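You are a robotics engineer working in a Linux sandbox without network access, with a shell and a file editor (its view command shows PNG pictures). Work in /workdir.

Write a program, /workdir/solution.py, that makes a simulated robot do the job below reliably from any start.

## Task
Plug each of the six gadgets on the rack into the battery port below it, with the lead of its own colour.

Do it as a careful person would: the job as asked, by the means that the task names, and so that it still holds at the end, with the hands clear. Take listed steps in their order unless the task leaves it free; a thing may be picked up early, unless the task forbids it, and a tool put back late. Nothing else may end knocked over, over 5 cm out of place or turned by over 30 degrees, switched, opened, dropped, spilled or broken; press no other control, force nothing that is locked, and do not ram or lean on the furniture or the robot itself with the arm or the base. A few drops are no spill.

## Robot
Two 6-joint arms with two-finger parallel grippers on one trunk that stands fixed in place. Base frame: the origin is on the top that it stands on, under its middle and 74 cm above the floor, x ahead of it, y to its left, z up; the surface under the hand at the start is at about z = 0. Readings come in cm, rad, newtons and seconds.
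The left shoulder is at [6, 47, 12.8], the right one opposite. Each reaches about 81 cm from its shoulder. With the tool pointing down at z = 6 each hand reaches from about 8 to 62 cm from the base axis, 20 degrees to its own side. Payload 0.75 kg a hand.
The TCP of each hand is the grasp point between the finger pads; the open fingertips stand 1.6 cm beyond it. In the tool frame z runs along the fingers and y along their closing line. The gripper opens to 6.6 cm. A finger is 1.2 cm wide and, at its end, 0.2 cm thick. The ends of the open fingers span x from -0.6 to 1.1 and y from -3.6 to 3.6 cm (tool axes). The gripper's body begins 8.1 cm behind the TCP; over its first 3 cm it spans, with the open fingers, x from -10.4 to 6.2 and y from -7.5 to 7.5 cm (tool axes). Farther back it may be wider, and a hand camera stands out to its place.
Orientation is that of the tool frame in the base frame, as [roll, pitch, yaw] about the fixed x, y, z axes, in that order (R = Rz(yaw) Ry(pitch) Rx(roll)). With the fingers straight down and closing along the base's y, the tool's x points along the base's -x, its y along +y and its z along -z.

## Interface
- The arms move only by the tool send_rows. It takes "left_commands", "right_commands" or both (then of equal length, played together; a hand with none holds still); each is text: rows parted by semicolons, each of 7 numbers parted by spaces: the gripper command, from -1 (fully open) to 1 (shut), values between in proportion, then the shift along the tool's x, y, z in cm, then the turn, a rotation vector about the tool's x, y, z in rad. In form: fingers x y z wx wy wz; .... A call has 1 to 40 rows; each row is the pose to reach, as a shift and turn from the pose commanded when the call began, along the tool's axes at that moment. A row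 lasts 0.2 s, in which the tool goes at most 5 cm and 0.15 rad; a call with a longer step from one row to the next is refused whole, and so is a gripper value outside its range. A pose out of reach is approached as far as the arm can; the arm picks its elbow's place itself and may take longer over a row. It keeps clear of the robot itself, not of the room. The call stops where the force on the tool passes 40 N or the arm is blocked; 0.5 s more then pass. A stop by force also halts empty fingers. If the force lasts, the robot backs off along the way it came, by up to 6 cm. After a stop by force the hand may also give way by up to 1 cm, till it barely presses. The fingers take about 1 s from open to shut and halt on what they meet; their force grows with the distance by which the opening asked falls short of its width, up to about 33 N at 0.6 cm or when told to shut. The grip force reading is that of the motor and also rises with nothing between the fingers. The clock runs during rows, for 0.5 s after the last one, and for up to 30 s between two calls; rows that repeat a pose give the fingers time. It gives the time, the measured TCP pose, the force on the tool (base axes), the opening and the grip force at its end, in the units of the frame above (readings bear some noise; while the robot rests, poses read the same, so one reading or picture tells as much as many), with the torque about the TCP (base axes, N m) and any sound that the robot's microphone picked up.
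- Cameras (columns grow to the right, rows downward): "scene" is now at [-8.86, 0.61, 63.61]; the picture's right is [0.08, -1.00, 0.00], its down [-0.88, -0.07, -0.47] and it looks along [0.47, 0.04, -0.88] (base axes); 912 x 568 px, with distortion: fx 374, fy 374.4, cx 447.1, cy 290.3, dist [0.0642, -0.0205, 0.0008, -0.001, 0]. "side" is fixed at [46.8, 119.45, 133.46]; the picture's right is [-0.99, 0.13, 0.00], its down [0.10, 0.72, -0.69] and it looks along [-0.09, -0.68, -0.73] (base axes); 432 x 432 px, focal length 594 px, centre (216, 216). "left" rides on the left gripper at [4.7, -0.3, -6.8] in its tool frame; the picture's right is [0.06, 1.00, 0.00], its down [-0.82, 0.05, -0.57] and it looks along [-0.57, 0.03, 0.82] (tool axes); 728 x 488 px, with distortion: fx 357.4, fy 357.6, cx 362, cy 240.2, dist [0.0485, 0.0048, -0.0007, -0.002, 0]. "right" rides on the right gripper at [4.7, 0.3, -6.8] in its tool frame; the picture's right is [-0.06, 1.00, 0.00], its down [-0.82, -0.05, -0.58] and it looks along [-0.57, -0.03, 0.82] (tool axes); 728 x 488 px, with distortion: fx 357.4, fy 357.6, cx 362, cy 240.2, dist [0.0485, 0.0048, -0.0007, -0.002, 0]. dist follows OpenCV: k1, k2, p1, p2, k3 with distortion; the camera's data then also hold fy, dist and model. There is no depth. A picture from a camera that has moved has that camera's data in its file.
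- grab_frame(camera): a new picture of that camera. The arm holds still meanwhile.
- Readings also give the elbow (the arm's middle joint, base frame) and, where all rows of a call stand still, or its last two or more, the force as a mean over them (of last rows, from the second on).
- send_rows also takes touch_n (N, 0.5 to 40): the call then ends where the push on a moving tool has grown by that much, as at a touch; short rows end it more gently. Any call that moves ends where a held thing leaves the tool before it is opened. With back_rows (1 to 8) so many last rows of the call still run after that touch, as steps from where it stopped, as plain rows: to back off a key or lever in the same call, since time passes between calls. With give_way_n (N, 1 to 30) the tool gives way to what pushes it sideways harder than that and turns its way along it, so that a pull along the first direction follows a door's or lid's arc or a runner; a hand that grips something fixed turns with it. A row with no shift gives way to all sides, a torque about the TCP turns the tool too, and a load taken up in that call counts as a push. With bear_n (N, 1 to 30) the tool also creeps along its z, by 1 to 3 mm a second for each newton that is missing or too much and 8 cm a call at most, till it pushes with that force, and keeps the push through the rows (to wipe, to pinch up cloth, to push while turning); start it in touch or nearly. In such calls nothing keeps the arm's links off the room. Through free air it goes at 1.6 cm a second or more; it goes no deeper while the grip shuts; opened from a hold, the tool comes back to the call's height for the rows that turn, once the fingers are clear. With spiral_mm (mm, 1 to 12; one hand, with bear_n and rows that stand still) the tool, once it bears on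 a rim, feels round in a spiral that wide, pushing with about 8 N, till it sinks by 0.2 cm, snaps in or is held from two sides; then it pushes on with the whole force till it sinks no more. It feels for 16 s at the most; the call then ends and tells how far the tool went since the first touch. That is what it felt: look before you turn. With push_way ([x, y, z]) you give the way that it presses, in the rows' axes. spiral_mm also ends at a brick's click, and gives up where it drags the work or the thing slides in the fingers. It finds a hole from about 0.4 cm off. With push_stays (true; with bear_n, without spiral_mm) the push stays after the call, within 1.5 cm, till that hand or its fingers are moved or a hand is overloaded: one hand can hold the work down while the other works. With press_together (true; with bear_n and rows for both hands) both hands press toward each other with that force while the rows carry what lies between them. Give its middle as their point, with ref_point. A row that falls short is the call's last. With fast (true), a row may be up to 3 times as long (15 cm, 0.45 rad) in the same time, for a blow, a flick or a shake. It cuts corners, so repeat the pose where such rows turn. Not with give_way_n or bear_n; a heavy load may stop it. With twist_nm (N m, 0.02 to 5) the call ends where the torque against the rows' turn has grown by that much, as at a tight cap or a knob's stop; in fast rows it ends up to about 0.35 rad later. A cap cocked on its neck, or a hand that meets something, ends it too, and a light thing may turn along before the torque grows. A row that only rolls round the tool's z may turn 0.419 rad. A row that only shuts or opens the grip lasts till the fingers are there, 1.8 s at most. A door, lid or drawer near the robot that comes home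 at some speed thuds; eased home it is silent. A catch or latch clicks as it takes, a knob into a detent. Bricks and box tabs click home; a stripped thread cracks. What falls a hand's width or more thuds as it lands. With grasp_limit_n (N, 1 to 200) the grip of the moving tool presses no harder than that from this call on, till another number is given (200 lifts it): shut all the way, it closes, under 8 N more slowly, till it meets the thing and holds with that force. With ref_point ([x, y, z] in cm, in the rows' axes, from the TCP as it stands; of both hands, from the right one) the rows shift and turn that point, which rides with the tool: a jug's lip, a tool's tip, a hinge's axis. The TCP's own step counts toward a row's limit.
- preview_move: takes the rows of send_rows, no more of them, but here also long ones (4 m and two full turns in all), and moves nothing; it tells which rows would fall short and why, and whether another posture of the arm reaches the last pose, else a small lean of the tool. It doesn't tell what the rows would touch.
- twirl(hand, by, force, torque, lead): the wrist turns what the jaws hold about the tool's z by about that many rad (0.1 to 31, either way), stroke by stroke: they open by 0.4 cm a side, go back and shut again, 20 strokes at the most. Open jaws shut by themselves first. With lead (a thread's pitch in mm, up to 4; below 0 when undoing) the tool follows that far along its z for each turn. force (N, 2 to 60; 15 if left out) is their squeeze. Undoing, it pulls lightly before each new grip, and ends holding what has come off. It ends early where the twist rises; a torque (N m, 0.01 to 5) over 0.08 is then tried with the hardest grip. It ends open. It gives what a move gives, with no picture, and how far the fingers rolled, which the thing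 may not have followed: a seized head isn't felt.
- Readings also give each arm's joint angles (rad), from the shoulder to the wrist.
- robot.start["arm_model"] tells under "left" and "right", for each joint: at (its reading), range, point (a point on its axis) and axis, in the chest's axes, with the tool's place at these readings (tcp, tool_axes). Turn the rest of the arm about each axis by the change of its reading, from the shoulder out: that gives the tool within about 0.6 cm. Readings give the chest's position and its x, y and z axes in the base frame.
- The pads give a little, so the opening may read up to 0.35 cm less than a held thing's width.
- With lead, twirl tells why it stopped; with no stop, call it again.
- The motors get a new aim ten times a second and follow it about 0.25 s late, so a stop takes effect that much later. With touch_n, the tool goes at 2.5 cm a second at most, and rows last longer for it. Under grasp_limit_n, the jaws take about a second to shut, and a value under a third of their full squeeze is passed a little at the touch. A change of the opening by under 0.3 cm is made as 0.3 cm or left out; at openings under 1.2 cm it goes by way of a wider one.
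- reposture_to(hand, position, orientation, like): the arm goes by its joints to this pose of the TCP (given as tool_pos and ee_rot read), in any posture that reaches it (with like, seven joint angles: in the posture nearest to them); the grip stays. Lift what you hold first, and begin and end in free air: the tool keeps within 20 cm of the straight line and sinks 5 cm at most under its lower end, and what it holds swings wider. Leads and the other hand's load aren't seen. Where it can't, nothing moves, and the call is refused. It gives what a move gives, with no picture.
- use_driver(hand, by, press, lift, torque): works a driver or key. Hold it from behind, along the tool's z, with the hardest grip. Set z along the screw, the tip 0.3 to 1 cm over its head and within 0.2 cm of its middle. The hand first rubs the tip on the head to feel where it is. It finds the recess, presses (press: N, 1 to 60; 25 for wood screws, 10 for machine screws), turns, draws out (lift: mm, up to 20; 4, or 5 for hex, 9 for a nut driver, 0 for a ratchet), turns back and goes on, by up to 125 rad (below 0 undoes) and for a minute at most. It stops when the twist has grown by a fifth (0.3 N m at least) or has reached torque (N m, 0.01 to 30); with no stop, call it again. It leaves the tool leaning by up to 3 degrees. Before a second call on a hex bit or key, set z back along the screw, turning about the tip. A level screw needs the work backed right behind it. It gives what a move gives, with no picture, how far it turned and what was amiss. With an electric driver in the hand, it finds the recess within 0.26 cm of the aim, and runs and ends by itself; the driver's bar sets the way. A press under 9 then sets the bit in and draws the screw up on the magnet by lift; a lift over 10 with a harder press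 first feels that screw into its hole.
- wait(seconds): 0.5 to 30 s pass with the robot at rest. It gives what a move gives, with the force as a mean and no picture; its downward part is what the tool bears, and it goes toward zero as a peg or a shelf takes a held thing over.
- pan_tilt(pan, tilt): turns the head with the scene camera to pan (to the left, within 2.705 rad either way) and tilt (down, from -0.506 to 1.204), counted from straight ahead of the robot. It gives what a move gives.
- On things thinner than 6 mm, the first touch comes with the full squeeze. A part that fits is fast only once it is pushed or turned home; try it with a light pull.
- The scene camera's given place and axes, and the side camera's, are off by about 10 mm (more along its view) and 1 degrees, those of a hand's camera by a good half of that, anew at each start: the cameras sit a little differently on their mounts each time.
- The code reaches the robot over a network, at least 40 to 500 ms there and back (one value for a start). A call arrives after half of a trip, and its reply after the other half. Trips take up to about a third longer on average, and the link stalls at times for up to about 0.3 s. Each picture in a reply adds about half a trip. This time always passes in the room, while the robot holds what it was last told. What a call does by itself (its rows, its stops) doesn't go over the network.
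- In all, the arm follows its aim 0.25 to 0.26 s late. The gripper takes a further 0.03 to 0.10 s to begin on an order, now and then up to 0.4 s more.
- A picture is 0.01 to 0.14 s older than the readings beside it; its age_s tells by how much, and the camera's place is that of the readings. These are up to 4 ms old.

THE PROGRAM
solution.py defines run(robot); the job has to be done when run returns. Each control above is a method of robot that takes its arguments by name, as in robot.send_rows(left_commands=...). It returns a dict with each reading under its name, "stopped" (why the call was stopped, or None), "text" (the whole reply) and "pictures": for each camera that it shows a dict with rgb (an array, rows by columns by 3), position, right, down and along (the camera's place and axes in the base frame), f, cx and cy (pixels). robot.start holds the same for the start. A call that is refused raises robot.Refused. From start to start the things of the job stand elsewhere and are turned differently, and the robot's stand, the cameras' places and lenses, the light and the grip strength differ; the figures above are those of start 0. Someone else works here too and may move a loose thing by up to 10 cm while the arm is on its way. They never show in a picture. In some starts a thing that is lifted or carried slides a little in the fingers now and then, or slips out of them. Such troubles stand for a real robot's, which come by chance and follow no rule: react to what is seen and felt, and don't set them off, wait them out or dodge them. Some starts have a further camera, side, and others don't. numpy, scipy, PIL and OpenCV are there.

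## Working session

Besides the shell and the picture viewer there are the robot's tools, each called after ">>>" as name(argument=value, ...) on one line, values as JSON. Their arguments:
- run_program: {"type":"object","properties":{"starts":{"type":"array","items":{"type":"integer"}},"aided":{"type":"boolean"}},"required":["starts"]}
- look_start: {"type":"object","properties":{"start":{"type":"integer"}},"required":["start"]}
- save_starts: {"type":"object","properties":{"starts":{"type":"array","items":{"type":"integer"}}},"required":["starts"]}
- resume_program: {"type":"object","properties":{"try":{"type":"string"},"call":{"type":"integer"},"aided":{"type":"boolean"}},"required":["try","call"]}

Start 0 reads:
time_s: 0.0
left_tool_pos: [31.1, 16.74, 24.05]
left_ee_rot: [3.13, -0.009, 3.138]
left_contact_force: [0.1, -0.7, -0.1]
left_wrist_torque: [-0.01, 0.03, -0.01]
left_width: 6.6
left_finger_force: 0.1
left_joint angles: [0.878, 0.127, 0.0, 1.37, 0.0, 1.66, 0.874]
left_elbow: [12.21, 39.5, 41.8]
right_tool_pos: [34.5, -7.51, 23.89]
right_ee_rot: [-3.128, -0.01, -3.138]
right_contact_force: [0.3, 0.3, 0.7]
right_wrist_torque: [-0.01, 0.03, 0.01]
right_width: 6.6
right_finger_force: 0.0
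right_joint angles: [0.946, 0.524, 0.0, 0.775, 0.0, 1.861, 0.942]
right_elbow: [17.8, -30.7, 35.79]
chest position: [-0.0, -0.01, 12.81]
chest axes: [[1.0, 0.0, 0.0], [0.0, 1.0, 0.0], [0.0, 0.0, 1.0]]
head pan, tilt: [0.084, 1.079]
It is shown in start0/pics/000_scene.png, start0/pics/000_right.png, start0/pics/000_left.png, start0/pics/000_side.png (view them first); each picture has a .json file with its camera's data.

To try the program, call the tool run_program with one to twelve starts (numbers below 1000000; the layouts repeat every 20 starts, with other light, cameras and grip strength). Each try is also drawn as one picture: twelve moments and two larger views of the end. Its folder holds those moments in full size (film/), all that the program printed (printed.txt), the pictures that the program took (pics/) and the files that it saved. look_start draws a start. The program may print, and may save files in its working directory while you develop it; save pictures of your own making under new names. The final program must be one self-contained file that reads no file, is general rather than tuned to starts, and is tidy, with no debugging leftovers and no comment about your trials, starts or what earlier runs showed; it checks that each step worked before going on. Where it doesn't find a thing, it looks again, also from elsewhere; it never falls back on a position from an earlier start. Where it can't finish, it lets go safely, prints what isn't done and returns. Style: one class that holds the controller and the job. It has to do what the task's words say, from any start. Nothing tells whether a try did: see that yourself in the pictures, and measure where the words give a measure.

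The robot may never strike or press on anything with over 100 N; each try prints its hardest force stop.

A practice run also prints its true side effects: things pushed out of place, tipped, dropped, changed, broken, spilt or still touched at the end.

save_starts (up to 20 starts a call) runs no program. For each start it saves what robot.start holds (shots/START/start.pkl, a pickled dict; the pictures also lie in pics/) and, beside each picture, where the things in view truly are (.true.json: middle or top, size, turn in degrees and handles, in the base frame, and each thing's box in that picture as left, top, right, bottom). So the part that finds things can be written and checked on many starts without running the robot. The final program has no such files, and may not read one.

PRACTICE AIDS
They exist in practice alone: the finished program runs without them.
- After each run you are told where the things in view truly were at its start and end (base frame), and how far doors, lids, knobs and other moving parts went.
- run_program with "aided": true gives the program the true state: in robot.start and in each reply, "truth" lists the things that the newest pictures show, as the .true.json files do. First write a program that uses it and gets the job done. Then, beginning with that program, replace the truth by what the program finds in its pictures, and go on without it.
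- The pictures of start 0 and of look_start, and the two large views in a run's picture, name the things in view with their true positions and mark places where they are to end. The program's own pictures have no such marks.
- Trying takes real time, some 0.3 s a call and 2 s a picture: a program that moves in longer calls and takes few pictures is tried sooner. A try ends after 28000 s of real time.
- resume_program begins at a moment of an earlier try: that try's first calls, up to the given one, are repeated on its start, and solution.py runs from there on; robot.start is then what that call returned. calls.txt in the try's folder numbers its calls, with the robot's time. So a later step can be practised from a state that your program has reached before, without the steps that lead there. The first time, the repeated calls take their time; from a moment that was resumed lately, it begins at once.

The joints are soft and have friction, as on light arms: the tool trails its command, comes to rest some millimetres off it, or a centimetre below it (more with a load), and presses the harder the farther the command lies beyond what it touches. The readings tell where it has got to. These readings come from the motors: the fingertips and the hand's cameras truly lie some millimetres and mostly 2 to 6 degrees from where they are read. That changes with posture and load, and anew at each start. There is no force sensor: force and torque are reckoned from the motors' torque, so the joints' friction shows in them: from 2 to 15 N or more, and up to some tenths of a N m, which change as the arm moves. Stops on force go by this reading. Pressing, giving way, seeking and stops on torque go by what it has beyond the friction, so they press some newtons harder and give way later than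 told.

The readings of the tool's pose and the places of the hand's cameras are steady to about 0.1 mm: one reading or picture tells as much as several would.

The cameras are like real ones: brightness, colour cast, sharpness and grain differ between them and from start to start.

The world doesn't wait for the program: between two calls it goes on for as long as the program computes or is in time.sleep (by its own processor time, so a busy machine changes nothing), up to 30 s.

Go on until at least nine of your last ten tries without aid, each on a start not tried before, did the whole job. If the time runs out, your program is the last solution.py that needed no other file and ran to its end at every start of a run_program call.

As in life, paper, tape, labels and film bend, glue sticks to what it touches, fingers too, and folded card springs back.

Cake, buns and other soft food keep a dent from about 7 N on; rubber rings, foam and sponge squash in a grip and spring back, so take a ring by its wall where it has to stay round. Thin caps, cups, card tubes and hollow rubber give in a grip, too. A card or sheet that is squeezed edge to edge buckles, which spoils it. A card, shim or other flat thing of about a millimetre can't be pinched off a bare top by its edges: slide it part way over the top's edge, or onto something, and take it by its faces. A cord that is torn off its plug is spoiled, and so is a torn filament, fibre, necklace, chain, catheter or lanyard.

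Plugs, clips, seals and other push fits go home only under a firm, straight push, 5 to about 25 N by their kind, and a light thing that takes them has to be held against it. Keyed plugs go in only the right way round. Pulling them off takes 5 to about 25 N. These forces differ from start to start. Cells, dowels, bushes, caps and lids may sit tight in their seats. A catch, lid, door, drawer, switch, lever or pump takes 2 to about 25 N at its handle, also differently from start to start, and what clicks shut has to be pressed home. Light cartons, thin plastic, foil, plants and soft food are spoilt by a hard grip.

```bash
cd /workdir; ls -laR . | head -60; nproc; free -g; python3 -c "import cv2, numpy, scipy; print(cv2.__version__, numpy.__version__, scipy.__version__)"; python3 --version; pip list 2>/dev/null | head -80
```

```text
.:
total 16
drwxr-xr-x  4 agent agent 4096 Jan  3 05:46 .
drwxr-xr-x 22 root  root  4096 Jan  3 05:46 ..
drwxr-xr-x  2 agent agent 4096 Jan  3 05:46 pics
drwxr-xr-x  3 agent agent 4096 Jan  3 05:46 start0

./pics:
total 8
drwxr-xr-x 2 agent agent 4096 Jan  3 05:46 .
drwxr-xr-x 4 agent agent 4096 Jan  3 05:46 ..

./start0:
total 12
drwxr-xr-x 3 agent agent 4096 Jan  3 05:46 .
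drwxr-xr-x 4 agent agent 4096 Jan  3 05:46 ..
drwxr-xr-x 2 agent agent 4096 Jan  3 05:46 pics

./start0/pics:
total 1804
drwxr-xr-x 2 agent agent   4096 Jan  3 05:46 .
drwxr-xr-x 3 agent agent   4096 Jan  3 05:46 ..
-rw-r--r-- 1 agent agent    272 Jan  1  1970 000_left.json
-rw-r--r-- 1 agent agent 361483 Jan  1  1970 000_left.png
-rw-r--r-- 1 agent agent    273 Jan  1  1970 000_right.json
-rw-r--r-- 1 agent agent 476355 Jan  1  1970 000_right.png
-rw-r--r-- 1 agent agent    272 Jan  1  1970 000_scene.json
-rw-r--r-- 1 agent agent 673649 Jan  1  1970 000_scene.png
-rw-r--r-- 1 agent agent    196 Jan  1  1970 000_side.json
-rw-r--r-- 1 agent agent 301183 Jan  1  1970 000_side.png
2
               total        used        free      shared  buff/cache   available
Mem:               3           0           3           0           0           3
Swap:              0           0           0
4.12.0 2.3.5 1.16.1
Python 3.13.15
```

View /workdir/start0/pics/000_scene.png

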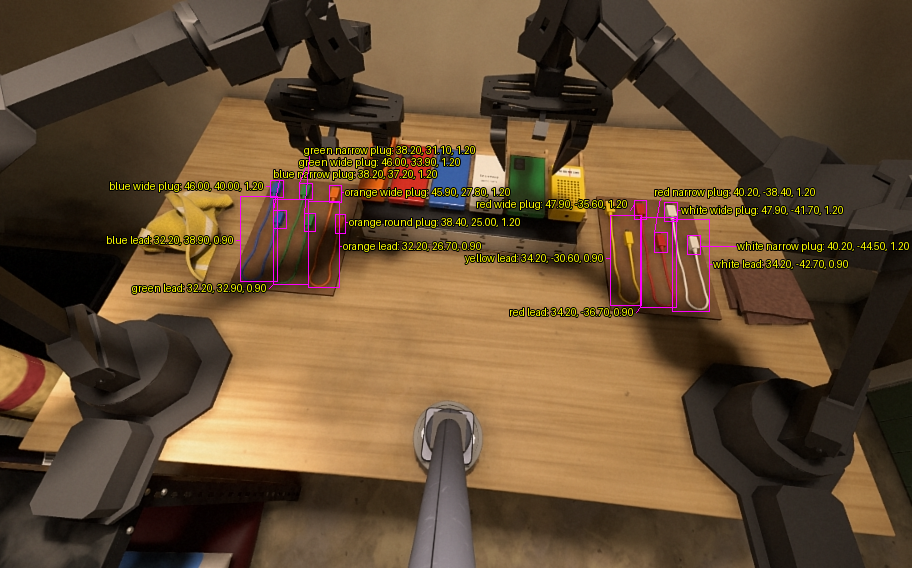

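View /workdir/start0/pics/000_right.png

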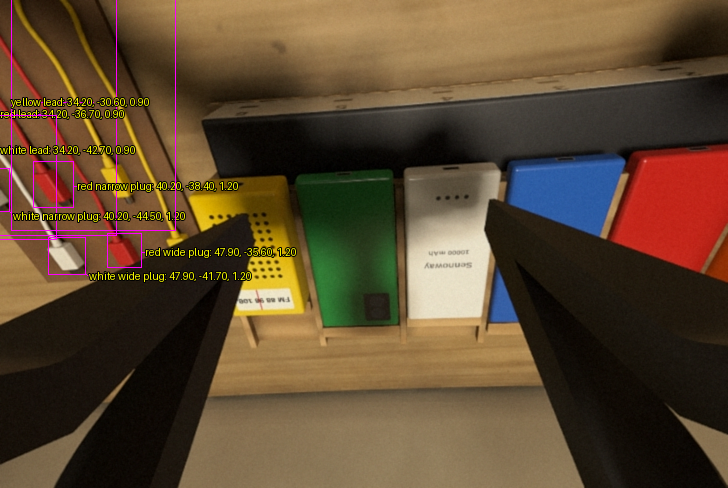

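View /workdir/start0/pics/000_left.png

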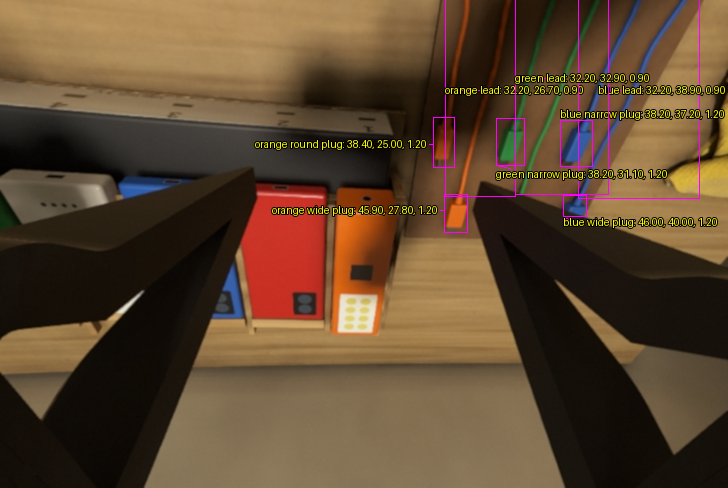

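View /workdir/start0/pics/000_side.png

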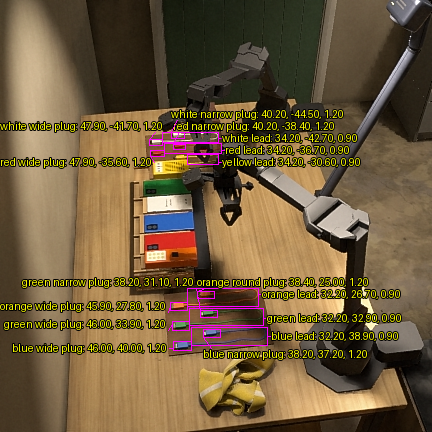

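>>> save_starts(starts=[0,1,2,3,4,5,6,7,8,9,10,11,12,13,14,15,16,17,18,19])

```text
shots/0: start.pkl, pics/000_scene.true.json, pics/000_right.true.json, pics/000_left.true.json, pics/000_side.true.json
shots/1: start.pkl, pics/000_scene.true.json, pics/000_right.true.json, pics/000_left.true.json, pics/000_side.true.json
shots/2: start.pkl, pics/000_scene.true.json, pics/000_right.true.json, pics/000_left.true.json, pics/000_side.true.json
shots/3: start.pkl, pics/000_scene.true.json, pics/000_right.true.json, pics/000_left.true.json, pics/000_side.true.json
shots/4: start.pkl, pics/000_scene.true.json, pics/000_right.true.json, pics/000_left.true.json, pics/000_side.true.json
shots/5: start.pkl, pics/000_scene.true.json, pics/000_right.true.json, pics/000_left.true.json, pics/000_side.true.json
shots/6: start.pkl, pics/000_scene.true.json, pics/000_right.true.json, pics/000_left.true.json, pics/000_side.true.json
shots/7: start.pkl, pics/000_scene.true.json, pics/000_right.true.json, pics/000_left.true.json, pics/000_side.true.json
shots/8: start.pkl, pics/000_scene.true.json, pics/000_right.true.json, pics/000_left.true.json, pics/000_side.true.json
shots/9: start.pkl, pics/000_scene.true.json, pics/000_right.true.json, pics/000_left.true.json, pics/000_side.true.json
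shots/10: start.pkl, pics/000_scene.true.json, pics/000_right.true.json, pics/000_left.true.json, pics/000_side.true.json
shots/11: start.pkl, pics/000_scene.true.json, pics/000_right.true.json, pics/000_left.true.json, pics/000_side.true.json
shots/12: start.pkl, pics/000_scene.true.json, pics/000_right.true.json, pics/000_left.true.json, pics/000_side.true.json
shots/13: start.pkl, pics/000_scene.true.json, pics/000_right.true.json, pics/000_left.true.json, pics/000_side.true.json
shots/14: start.pkl, pics/000_scene.true.json, pics/000_right.true.json, pics/000_left.true.json, pics/000_side.true.json
shots/15: start.pkl, pics/000_scene.true.json, pics/000_right.true.json, pics/000_left.true.json, pics/000_side.true.json
shots/16: start.pkl, pics/000_scene.true.json, pics/000_right.true.json, pics/000_left.true.json, pics/000_side.true.json
shots/17: start.pkl, pics/000_scene.true.json, pics/000_right.true.json, pics/000_left.true.json, pics/000_side.true.json
shots/18: start.pkl, pics/000_scene.true.json, pics/000_right.true.json, pics/000_left.true.json, pics/000_side.true.json
shots/19: start.pkl, pics/000_scene.true.json, pics/000_right.true.json, pics/000_left.true.json, pics/000_side.true.json
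```

```bash
cd /workdir; cat start0/pics/*.json; ls -R shots | head -40; cat shots/0/pics/*scene*.true.json; python3 -c "
import pkgutil
print([m.name for m in pkgutil.iter_modules() if 'site-packages' in str(m.module_finder)])"; which gcc g++ cc
```

```text
{"position": [26.49, 16.44, 30.9], "right": [-0.0542, 0.9985, 0.0133], "down": [0.8225, 0.0371, 0.5676], "along": [0.5662, 0.0417, -0.8232], "f": 357.4, "cx": 362.0, "cy": 240.2, "fy": 357.6, "dist": [0.0485, 0.0048, -0.0007, -0.002, 0], "model": "radial", "age_s": 0.038}{"position": [29.87, -7.28, 30.88], "right": [0.0578, 0.9982, -0.014], "down": [0.8228, -0.0396, 0.5669], "along": [0.5654, -0.0442, -0.8236], "f": 357.4, "cx": 362.0, "cy": 240.2, "fy": 357.6, "dist": [0.0485, 0.0048, -0.0007, -0.002, 0], "model": "radial", "age_s": 0.03}{"position": [-8.86, 0.61, 63.61], "right": [0.0842, -0.9964, 0.0], "down": [-0.8784, -0.0743, -0.4722], "along": [0.4705, 0.0398, -0.8815], "f": 374.0, "cx": 447.1, "cy": 290.3, "fy": 374.4, "dist": [0.0642, -0.0205, 0.0008, -0.001, 0], "model": "radial", "age_s": 0.025}{"position": [46.8, 119.45, 133.46], "right": [-0.9913, 0.1315, 0.0], "down": [0.0957, 0.7215, -0.6858], "along": [-0.0901, -0.6798, -0.7278], "f": 593.5, "cx": 216.0, "cy": 216.0, "age_s": 0.066}shots:
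0
1
10
11
12
13
14
15
16
17
18
19
2
3
4
5
6
7
8
9

shots/0:
pics
start.pkl

shots/0/pics:
000_left.json
000_left.png
000_left.true.json
000_right.json
000_right.png
000_right.true.json
000_scene.json
000_scene.png
000_scene.true.json
000_side.json
000_side.png
000_side.true.json

{"time_s": 0.0, "things": [{"name": "orange lead", "centre": [32.2, 26.7, 0.9], "corners": [[43.9, 27.8, 1.2], [24.7, 27.5, 0.8], [24.5, 24.9, 0.8], [43.9, 27.8, 1.2]], "top_z": 1.2, "box": [308, 201, 339, 287]}, {"name": "orange wide plug", "centre": [45.9, 27.8, 1.2], "size": [1.7, 1.2, 4.5], "yaw": -90.0, "tilt": 90, "foot_top_z": [0.6, 1.8], "box": [329, 185, 341, 202]}, {"name": "orange round plug", "centre": [38.4, 25.0, 1.2], "size": [1.3, 1.2, 4.6], "yaw": -90.0, "tilt": 90, "foot_top_z": [0.6, 1.8], "box": [335, 214, 345, 233]}, {"name": "red lead", "centre": [34.2, -36.7, 0.9], "corners": [[45.9, -35.6, 1.2], [26.6, -35.8, 0.8], [26.6, -38.4, 0.8], [45.9, -35.6, 1.2]], "top_z": 1.2, "box": [640, 217, 676, 307]}, {"name": "red wide plug", "centre": [47.9, -35.6, 1.2], "size": [1.7, 1.2, 4.5], "yaw": -90.0, "tilt": 90, "foot_top_z": [0.6, 1.8], "box": [634, 200, 646, 219]}, {"name": "red narrow plug", "centre": [40.2, -38.4, 1.2], "size": [1.4, 1.2, 4.2], "yaw": -90.0, "tilt": 90, "foot_top_z": [0.6, 1.8], "box": [654, 232, 667, 252]}, {"name": "blue lead", "centre": [32.2, 38.9, 0.9], "corners": [[43.9, 40.0, 1.2], [24.5, 39.8, 0.8], [24.6, 37.2, 0.8], [43.9, 40.0, 1.2]], "top_z": 1.2, "box": [240, 196, 277, 281]}, {"name": "blue wide plug", "centre": [46.0, 40.0, 1.2], "size": [1.7, 1.2, 4.5], "yaw": -90.0, "tilt": 90, "foot_top_z": [0.6, 1.8], "box": [270, 180, 283, 197]}, {"name": "blue narrow plug", "centre": [38.2, 37.2, 1.2], "size": [1.4, 1.2, 4.2], "yaw": -90.0, "tilt": 90, "foot_top_z":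 [0.6, 1.8], "box": [273, 210, 286, 228]}, {"name": "white lead", "centre": [34.2, -42.7, 0.9], "corners": [[45.9, -41.7, 1.2], [26.4, -41.8, 0.8], [26.6, -43.9, 0.8], [45.9, -41.7, 1.2]], "top_z": 1.2, "box": [672, 219, 709, 311]}, {"name": "white wide plug", "centre": [47.9, -41.7, 1.2], "size": [1.7, 1.2, 4.5], "yaw": -90.0, "tilt": 90, "foot_top_z": [0.6, 1.8], "box": [664, 202, 677, 221]}, {"name": "white narrow plug", "centre": [40.2, -44.5, 1.2], "size": [1.4, 1.2, 4.2], "yaw": -90.0, "tilt": 90, "foot_top_z": [0.6, 1.8], "box": [687, 235, 700, 254]}, {"name": "green lead", "centre": [32.2, 32.9, 0.9], "corners": [[43.9, 33.9, 1.2], [24.4, 33.8, 0.8], [24.6, 31.6, 0.8], [43.9, 33.9, 1.2]], "top_z": 1.2, "box": [273, 199, 308, 284]}, {"name": "green wide plug", "centre": [46.0, 33.9, 1.2], "size": [1.7, 1.2, 4.5], "yaw": -90.0, "tilt": 90, "foot_top_z": [0.6, 1.8], "box": [299, 183, 312, 199]}, {"name": "green narrow plug", "centre": [38.2, 31.1, 1.2], "size": [1.4, 1.2, 4.2], "yaw": -90.0, "tilt": 90, "foot_top_z": [0.6, 1.8], "box": [304, 213, 315, 231]}, {"name": "yellow lead", "centre": [34.2, -30.6, 0.9], "corners": [[45.9, -29.5, 1.2], [26.7, -29.8, 0.8], [26.5, -32.3, 0.8], [45.9, -29.5, 1.2]], "top_z": 1.2, "box": [610, 215, 641, 305]}]}['OpenGL', 'PIL', 'absl', 'etils', 'fsspec', 'glfw', 'importlib_resources', 'mujoco', 'numpy', 'scipy', 'typing_extensions', 'zipp']which: no gcc in (/usr/local/sbin:/usr/local/bin:/usr/sbin:/usr/bin:/sbin:/bin)
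which: no g++ in (/usr/local/sbin:/usr/local/bin:/usr/sbin:/usr/bin:/sbin:/bin)
which: no cc in (/usr/local/sbin:/usr/local/bin:/usr/sbin:/usr/bin:/sbin:/bin)
```

```bash
cd /workdir; cat > show_truth.py <<'E'
import json,glob,sys
for s in sys.argv[1:]:
    T={}
    for f in glob.glob(f'shots/{s}/pics/*.true.json'):
        d=json.load(open(f))
        for k in d:
            if k not in('things','time_s'): print(k,d[k])
        for t in d['things']:
            t.pop('box',None); T[t['name']]=t
    print('--',s)
    for t in T.values(): print(t)
E
python3 show_truth.py 0 1 2; python3 -c "
import pickle,pprint
d=pickle.load(open('shots/0/start.pkl','rb'))
for k,v in d.items():
    if k=='pictures':
        for c,p in v.items(): print(c,{a:b for a,b in p.items() if a!='rgb'})
    else: print(k,v)
"
```

```text
-- 0
{'name': 'orange lead', 'centre': [32.2, 26.7, 0.9], 'corners': [[43.9, 27.8, 1.2], [24.7, 27.5, 0.8], [24.5, 24.9, 0.8], [43.9, 27.8, 1.2]], 'top_z': 1.2}
{'name': 'orange wide plug', 'centre': [45.9, 27.8, 1.2], 'size': [1.7, 1.2, 4.5], 'yaw': -90.0, 'tilt': 90, 'foot_top_z': [0.6, 1.8]}
{'name': 'orange round plug', 'centre': [38.4, 25.0, 1.2], 'size': [1.3, 1.2, 4.6], 'yaw': -90.0, 'tilt': 90, 'foot_top_z': [0.6, 1.8]}
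{'name': 'red lead', 'centre': [34.2, -36.7, 0.9], 'corners': [[45.9, -35.6, 1.2], [26.6, -35.8, 0.8], [26.6, -38.4, 0.8], [45.9, -35.6, 1.2]], 'top_z': 1.2}
{'name': 'red wide plug', 'centre': [47.9, -35.6, 1.2], 'size': [1.7, 1.2, 4.5], 'yaw': -90.0, 'tilt': 90, 'foot_top_z': [0.6, 1.8]}
{'name': 'red narrow plug', 'centre': [40.2, -38.4, 1.2], 'size': [1.4, 1.2, 4.2], 'yaw': -90.0, 'tilt': 90, 'foot_top_z': [0.6, 1.8]}
{'name': 'blue lead', 'centre': [32.2, 38.9, 0.9], 'corners': [[43.9, 40.0, 1.2], [24.5, 39.8, 0.8], [24.6, 37.2, 0.8], [43.9, 40.0, 1.2]], 'top_z': 1.2}
{'name': 'blue wide plug', 'centre': [46.0, 40.0, 1.2], 'size': [1.7, 1.2, 4.5], 'yaw': -90.0, 'tilt': 90, 'foot_top_z': [0.6, 1.8]}
{'name': 'blue narrow plug', 'centre': [38.2, 37.2, 1.2], 'size': [1.4, 1.2, 4.2], 'yaw': -90.0, 'tilt': 90, 'foot_top_z': [0.6, 1.8]}
{'name': 'white lead', 'centre': [34.2, -42.7, 0.9], 'corners': [[45.9, -41.7, 1.2], [26.4, -41.8, 0.8], [26.6, -43.9, 0.8], [45.9, -41.7, 1.2]], 'top_z': 1.2}
{'name': 'white wide plug', 'centre': [47.9, -41.7, 1.2], 'size': [1.7, 1.2, 4.5], 'yaw': -90.0, 'tilt': 90, 'foot_top_z': [0.6, 1.8]}
{'name': 'white narrow plug', 'centre': [40.2, -44.5, 1.2], 'size': [1.4, 1.2, 4.2], 'yaw': -90.0, 'tilt': 90, 'foot_top_z': [0.6, 1.8]}
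{'name': 'green lead', 'centre': [32.2, 32.9, 0.9], 'corners': [[43.9, 33.9, 1.2], [24.4, 33.8, 0.8], [24.6, 31.6, 0.8], [43.9, 33.9, 1.2]], 'top_z': 1.2}
{'name': 'green wide plug', 'centre': [46.0, 33.9, 1.2], 'size': [1.7, 1.2, 4.5], 'yaw': -90.0, 'tilt': 90, 'foot_top_z': [0.6, 1.8]}
{'name': 'green narrow plug', 'centre': [38.2, 31.1, 1.2], 'size': [1.4, 1.2, 4.2], 'yaw': -90.0, 'tilt': 90, 'foot_top_z': [0.6, 1.8]}
{'name': 'yellow lead', 'centre': [34.2, -30.6, 0.9], 'corners': [[45.9, -29.5, 1.2], [26.7, -29.8, 0.8], [26.5, -32.3, 0.8], [45.9, -29.5, 1.2]], 'top_z': 1.2}
-- 1
{'name': 'orange lead', 'centre': [25.0, 34.4, 0.9], 'corners': [[17.6, 36.3, 0.8], [17.1, 33.8, 0.8], [36.7, 33.7, 1.2], [36.7, 33.7, 1.2]], 'top_z': 1.2}
{'name': 'orange wide plug', 'centre': [38.7, 33.4, 1.2], 'size': [1.7, 1.2, 4.5], 'yaw': -99.0, 'tilt': 90, 'foot_top_z': [0.6, 1.8]}
{'name': 'orange round plug', 'centre': [30.8, 31.8, 1.2], 'size': [1.3, 1.2, 4.6], 'yaw': -99.0, 'tilt': 90, 'foot_top_z': [0.6, 1.8]}
{'name': 'red lead', 'centre': [25.8, -32.0, 0.9], 'corners': [[37.4, -30.4, 1.2], [18.2, -31.5, 0.8], [18.3, -34.0, 0.8], [37.4, -30.4, 1.2]], 'top_z': 1.2}
{'name': 'red wide plug', 'centre': [39.5, -30.3, 1.2], 'size': [1.7, 1.2, 4.5], 'yaw': -87.0, 'tilt': 90, 'foot_top_z': [0.6, 1.8]}
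{'name': 'red narrow plug', 'centre': [31.9, -33.4, 1.2], 'size': [1.4, 1.2, 4.2], 'yaw': -87.0, 'tilt': 90, 'foot_top_z': [0.6, 1.8]}
{'name': 'blue lead', 'centre': [26.8, 46.5, 0.9], 'corners': [[19.3, 48.5, 0.8], [19.1, 46.0, 0.8], [38.5, 45.8, 1.2], [38.5, 45.8, 1.2]], 'top_z': 1.2}
{'name': 'blue wide plug', 'centre': [40.6, 45.5, 1.2], 'size': [1.7, 1.2, 4.5], 'yaw': -99.0, 'tilt': 90, 'foot_top_z': [0.6, 1.8]}
{'name': 'blue narrow plug', 'centre': [32.5, 43.9, 1.2], 'size': [1.4, 1.2, 4.2], 'yaw': -99.0, 'tilt': 90, 'foot_top_z': [0.6, 1.8]}
{'name': 'white lead', 'centre': [26.1, -38.0, 0.9], 'corners': [[37.7, -36.4, 1.2], [18.2, -37.5, 0.8], [18.6, -39.6, 0.8], [37.7, -36.4, 1.2]], 'top_z': 1.2}
{'name': 'white wide plug', 'centre': [39.8, -36.4, 1.2], 'size': [1.7, 1.2, 4.5], 'yaw': -87.0, 'tilt': 90, 'foot_top_z': [0.6, 1.8]}
{'name': 'white narrow plug', 'centre': [32.2, -39.5, 1.2], 'size': [1.4, 1.2, 4.2], 'yaw': -87.0, 'tilt': 90, 'foot_top_z': [0.6, 1.8]}
{'name': 'green lead', 'centre': [25.9, 40.5, 0.9], 'corners': [[18.3, 42.6, 0.8], [18.2, 40.4, 0.8], [37.6, 39.8, 1.2], [37.6, 39.8, 1.2]], 'top_z': 1.2}
{'name': 'green wide plug', 'centre': [39.6, 39.4, 1.2], 'size': [1.7, 1.2, 4.5], 'yaw': -99.0, 'tilt': 90, 'foot_top_z': [0.6, 1.8]}
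{'name': 'green narrow plug', 'centre': [31.6, 37.8, 1.2], 'size': [1.4, 1.2, 4.2], 'yaw': -99.0, 'tilt': 90, 'foot_top_z': [0.6, 1.8]}
{'name': 'yellow lead', 'centre': [25.5, -25.9, 0.9], 'corners': [[37.2, -24.3, 1.2], [18.0, -25.5, 0.8], [18.0, -28.0, 0.8], [37.2, -24.3, 1.2]], 'top_z': 1.2}
-- 2
{'name': 'orange lead', 'centre': [33.8, 17.7, 0.9], 'corners': [[45.4, 19.5, 1.2], [26.2, 17.9, 0.8], [26.3, 15.4, 0.8], [45.4, 19.5, 1.2]], 'top_z': 1.2}
{'name': 'orange wide plug', 'centre': [47.4, 19.7, 1.2], 'size': [1.7, 1.2, 4.5], 'yaw': -86.0, 'tilt': 90, 'foot_top_z': [0.6, 1.8]}
{'name': 'orange round plug', 'centre': [40.1, 16.4, 1.2], 'size': [1.3, 1.2, 4.6], 'yaw': -86.0, 'tilt': 90, 'foot_top_z': [0.6, 1.8]}
{'name': 'red lead', 'centre': [31.2, -46.0, 0.9], 'corners': [[23.7, -44.6, 0.8], [23.6, -47.1, 0.8], [43.0, -45.7, 1.2], [43.0, -45.7, 1.2]], 'top_z': 1.2}
{'name': 'red wide plug', 'centre': [45.0, -45.8, 1.2], 'size': [1.7, 1.2, 4.5], 'yaw': -94.0, 'tilt': 90, 'foot_top_z': [0.6, 1.8]}
{'name': 'red narrow plug', 'centre': [37.1, -48.1, 1.2], 'size': [1.4, 1.2, 4.2], 'yaw': -94.0, 'tilt': 90, 'foot_top_z': [0.6, 1.8]}
{'name': 'blue lead', 'centre': [33.0, 29.9, 0.9], 'corners': [[44.6, 31.7, 1.2], [25.3, 30.2, 0.8], [25.5, 27.7, 0.8], [44.6, 31.7, 1.2]], 'top_z': 1.2}
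{'name': 'blue wide plug', 'centre': [46.6, 31.8, 1.2], 'size': [1.7, 1.2, 4.5], 'yaw': -86.0, 'tilt': 90, 'foot_top_z': [0.6, 1.8]}
{'name': 'blue narrow plug', 'centre': [39.1, 28.5, 1.2], 'size': [1.4, 1.2, 4.2], 'yaw': -86.0, 'tilt': 90, 'foot_top_z': [0.6, 1.8]}
{'name': 'white lead', 'centre': [30.8, -52.0, 0.9], 'corners': [[23.1, -50.6, 0.8], [23.2, -52.7, 0.8], [42.6, -51.7, 1.2], [42.6, -51.7, 1.2]], 'top_z': 1.2}
{'name': 'white wide plug', 'centre': [44.6, -51.9, 1.2], 'size': [1.7, 1.2, 4.5], 'yaw': -94.0, 'tilt': 90, 'foot_top_z': [0.6, 1.8]}
{'name': 'white narrow plug', 'centre': [36.7, -54.2, 1.2], 'size': [1.4, 1.2, 4.2], 'yaw': -94.0, 'tilt': 90, 'foot_top_z': [0.6, 1.8]}
{'name': 'green lead', 'centre': [33.4, 23.8, 0.9], 'corners': [[45.0, 25.6, 1.2], [25.9, 24.6, 0.8], [25.9, 22.1, 0.8], [45.0, 25.6, 1.2]], 'top_z': 1.2}
{'name': 'green wide plug', 'centre': [47.0, 25.8, 1.2], 'size': [1.7, 1.2, 4.5], 'yaw': -86.0, 'tilt': 90, 'foot_top_z': [0.6, 1.8]}
{'name': 'green narrow plug', 'centre': [39.5, 22.5, 1.2], 'size': [1.4, 1.2, 4.2], 'yaw': -86.0, 'tilt': 90, 'foot_top_z': [0.6, 1.8]}
{'name': 'yellow lead', 'centre': [31.7, -39.9, 0.9], 'corners': [[24.2, -38.6, 0.8], [23.9, -41.1, 0.8], [43.4, -39.6, 1.2], [43.4, -39.6, 1.2]], 'top_z': 1.2}
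stopped None
text time_s: 0.0
left_tool_pos: [31.1, 16.74, 24.05]
left_ee_rot: [3.13, -0.009, 3.138]
left_contact_force: [0.1, -0.7, -0.1]
left_wrist_torque: [-0.01, 0.03, -0.01]
left_width: 6.6
left_finger_force: 0.1
left_joint angles: [0.878, 0.127, 0.0, 1.37, 0.0, 1.66, 0.874]
left_elbow: [12.21, 39.5, 41.8]
right_tool_pos: [34.5, -7.51, 23.89]
right_ee_rot: [-3.128, -0.01, -3.138]
right_contact_force: [0.3, 0.3, 0.7]
right_wrist_torque: [-0.01, 0.03, 0.01]
right_width: 6.6
right_finger_force: 0.0
right_joint angles: [0.946, 0.524, 0.0, 0.775, 0.0, 1.861, 0.942]
right_elbow: [17.8, -30.7, 35.79]
chest position: [-0.0, -0.01, 12.81]
chest axes: [[1.0, 0.0, 0.0], [0.0, 1.0, 0.0], [0.0, 0.0, 1.0]]
head pan, tilt: [0.084, 1.079]
time_s 0.0
left_tool_pos [31.1, 16.74, 24.05]
left_ee_rot [3.13, -0.009, 3.138]
left_contact_force [0.1, -0.7, -0.1]
left_wrist_torque [-0.01, 0.03, -0.01]
left_width 6.6
left_finger_force 0.1
left_joint angles [0.878, 0.127, 0.0, 1.37, 0.0, 1.66, 0.874]
left_elbow [12.21, 39.5, 41.8]
right_tool_pos [34.5, -7.51, 23.89]
right_ee_rot [-3.128, -0.01, -3.138]
right_contact_force [0.3, 0.3, 0.7]
right_wrist_torque [-0.01, 0.03, 0.01]
right_width 6.6
right_finger_force 0.0
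right_joint angles [0.946, 0.524, 0.0, 0.775, 0.0, 1.861, 0.942]
right_elbow [17.8, -30.7, 35.79]
chest position [-0.0, -0.01, 12.81]
chest axes [[1.0, 0.0, 0.0], [0.0, 1.0, 0.0], [0.0, 0.0, 1.0]]
head pan, tilt [0.084, 1.079]
scene {'position': array([-8.86,  0.61, 63.61]), 'right': array([ 0.0842, -0.9964,  0.    ]), 'down': array([-0.8784, -0.0743, -0.4722]), 'along': array([ 0.4705,  0.0398, -0.8815]), 'f': 374.0, 'cx': 447.1, 'cy': 290.3, 'fy': 374.4, 'dist': array([ 0.0642, -0.0205,  0.0008, -0.001 ,  0.    ]), 'model': 'radial', 'age_s': 0.025}
right {'position': array([29.87, -7.28, 30.88]), 'right': array([ 0.0578,  0.9982, -0.014 ]), 'down': array([ 0.8228, -0.0396,  0.5669]), 'along': array([ 0.5654, -0.0442, -0.8236]), 'f': 357.4, 'cx': 362.0, 'cy': 240.2, 'fy': 357.6, 'dist': array([ 0.0485,  0.0048, -0.0007, -0.002 ,  0.    ]), 'model': 'radial', 'age_s': 0.03}
left {'position': array([26.49, 16.44, 30.9 ]), 'right': array([-0.0542,  0.9985,  0.0133]), 'down': array([0.8225, 0.0371, 0.5676]), 'along': array([ 0.5662,  0.0417, -0.8232]), 'f': 357.4, 'cx': 362.0, 'cy': 240.2, 'fy': 357.6, 'dist': array([ 0.0485,  0.0048, -0.0007, -0.002 ,  0.    ]), 'model': 'radial', 'age_s': 0.038}
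side {'position': array([ 46.8 , 119.45, 133.46]), 'right': array([-0.9913,  0.1315,  0.    ]), 'down': array([ 0.0957,  0.7215, -0.6858]), 'along': array([-0.0901, -0.6798, -0.7278]), 'f': 593.5, 'cx': 216.0, 'cy': 216.0, 'age_s': 0.066}
arm_model {'left': {'at': [0.87842, 0.12706, 0.0, 1.37026, 0.00035, 1.65963, 0.87371], 'range': [[-3.05433, 3.05433], [-1.81514, 1.22173], [0.0, 0.0], [0.03491, 3.10669], [-3.05433, 3.05433], [-1.8326, 2.19911], [-3.05433, 3.05433]], 'point': [[6.0, 47.0, -4.8], [6.0, 47.0, 0.0], [6.0, 47.0, 0.0], [12.2, 39.53, 29.01], [24.93, 24.17, 30.47], [31.3, 16.5, 31.21], [31.19, 16.62, 20.73]], 'axis': [[0.0, 0.0, -1.0], [0.7697, 0.6384, 0.0], [0.0, 0.0, 0.0], [0.7697, 0.6384, 0.0], [-0.6367, 0.7676, -0.0734], [0.7697, 0.6384, -0.0003], [0.0101, -0.0117, 0.9999]], 'slides': [False, False, False, False, False, False, False], 'tcp': [31.1, 16.73, 11.24], 'tool_axes': [[-0.9999, 0.0039, 0.0093], [0.004, 0.9999, 0.0116], [-0.0093, 0.0117, -0.9999]]}, 'right': {'at': [0.94562, 0.52377, 0.0, 0.77493, 0.00052, 1.86087, 0.94178], 'range': [[-3.05433, 3.05433], [-1.81514, 1.22173], [0.0, 0.0], [0.03491, 3.10669], [-3.05433, 3.05433], [-1.8326, 2.19911], [-3.05433, 3.05433]], 'point': [[6.0, -47.0, -4.8], [6.0, -47.0, 0.0], [6.0, -47.0, 0.0], [17.8, -30.65, 23.0], [29.07, -15.03, 28.38], [34.71, -7.22, 31.06], [34.59, -7.37, 20.59]], 'axis': [[0.0, 0.0, 1.0], [-0.8109, 0.5852, 0.0], [0.0, 0.0, 0.0], [-0.8109, 0.5852, 0.0], [0.5637, 0.7811, 0.2687], [-0.811, 0.5851, 0.0005], [-0.011, -0.0144, -0.9998]], 'slides': [False, False, False, False, False, False, False], 'tcp': [34.5, -7.51, 11.09], 'tool_axes': [[-0.9999, -0.0032, 0.0103], [-0.0033, 0.9999, -0.0144], [-0.0102, -0.0144, -0.9998]]}}
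```

```bash
cd /workdir; python3 -c "
import cv2,numpy as np
ims=[cv2.imread(f'shots/{s}/pics/000_scene.png') for s in range(20)]
print([i.shape for i in ims])
for k in range(2):
    t=[cv2.resize(i[60:380,130:790],(660,320)) for i in ims[k*10:k*10+10]]
    cv2.imwrite(f'/tmp/m{k}.png',np.vstack([np.hstack(t[i*2:i*2+2]) for i in range(5)]))
"
```

```text
[(568, 912, 3), (568, 912, 3), (568, 912, 3), (568, 912, 3), (568, 912, 3), (568, 912, 3), (568, 912, 3), (568, 912, 3), (568, 912, 3), (568, 912, 3), (568, 912, 3), (568, 912, 3), (568, 912, 3), (568, 912, 3), (568, 912, 3), (568, 912, 3), (568, 912, 3), (568, 912, 3), (568, 912, 3), (568, 912, 3)]
```

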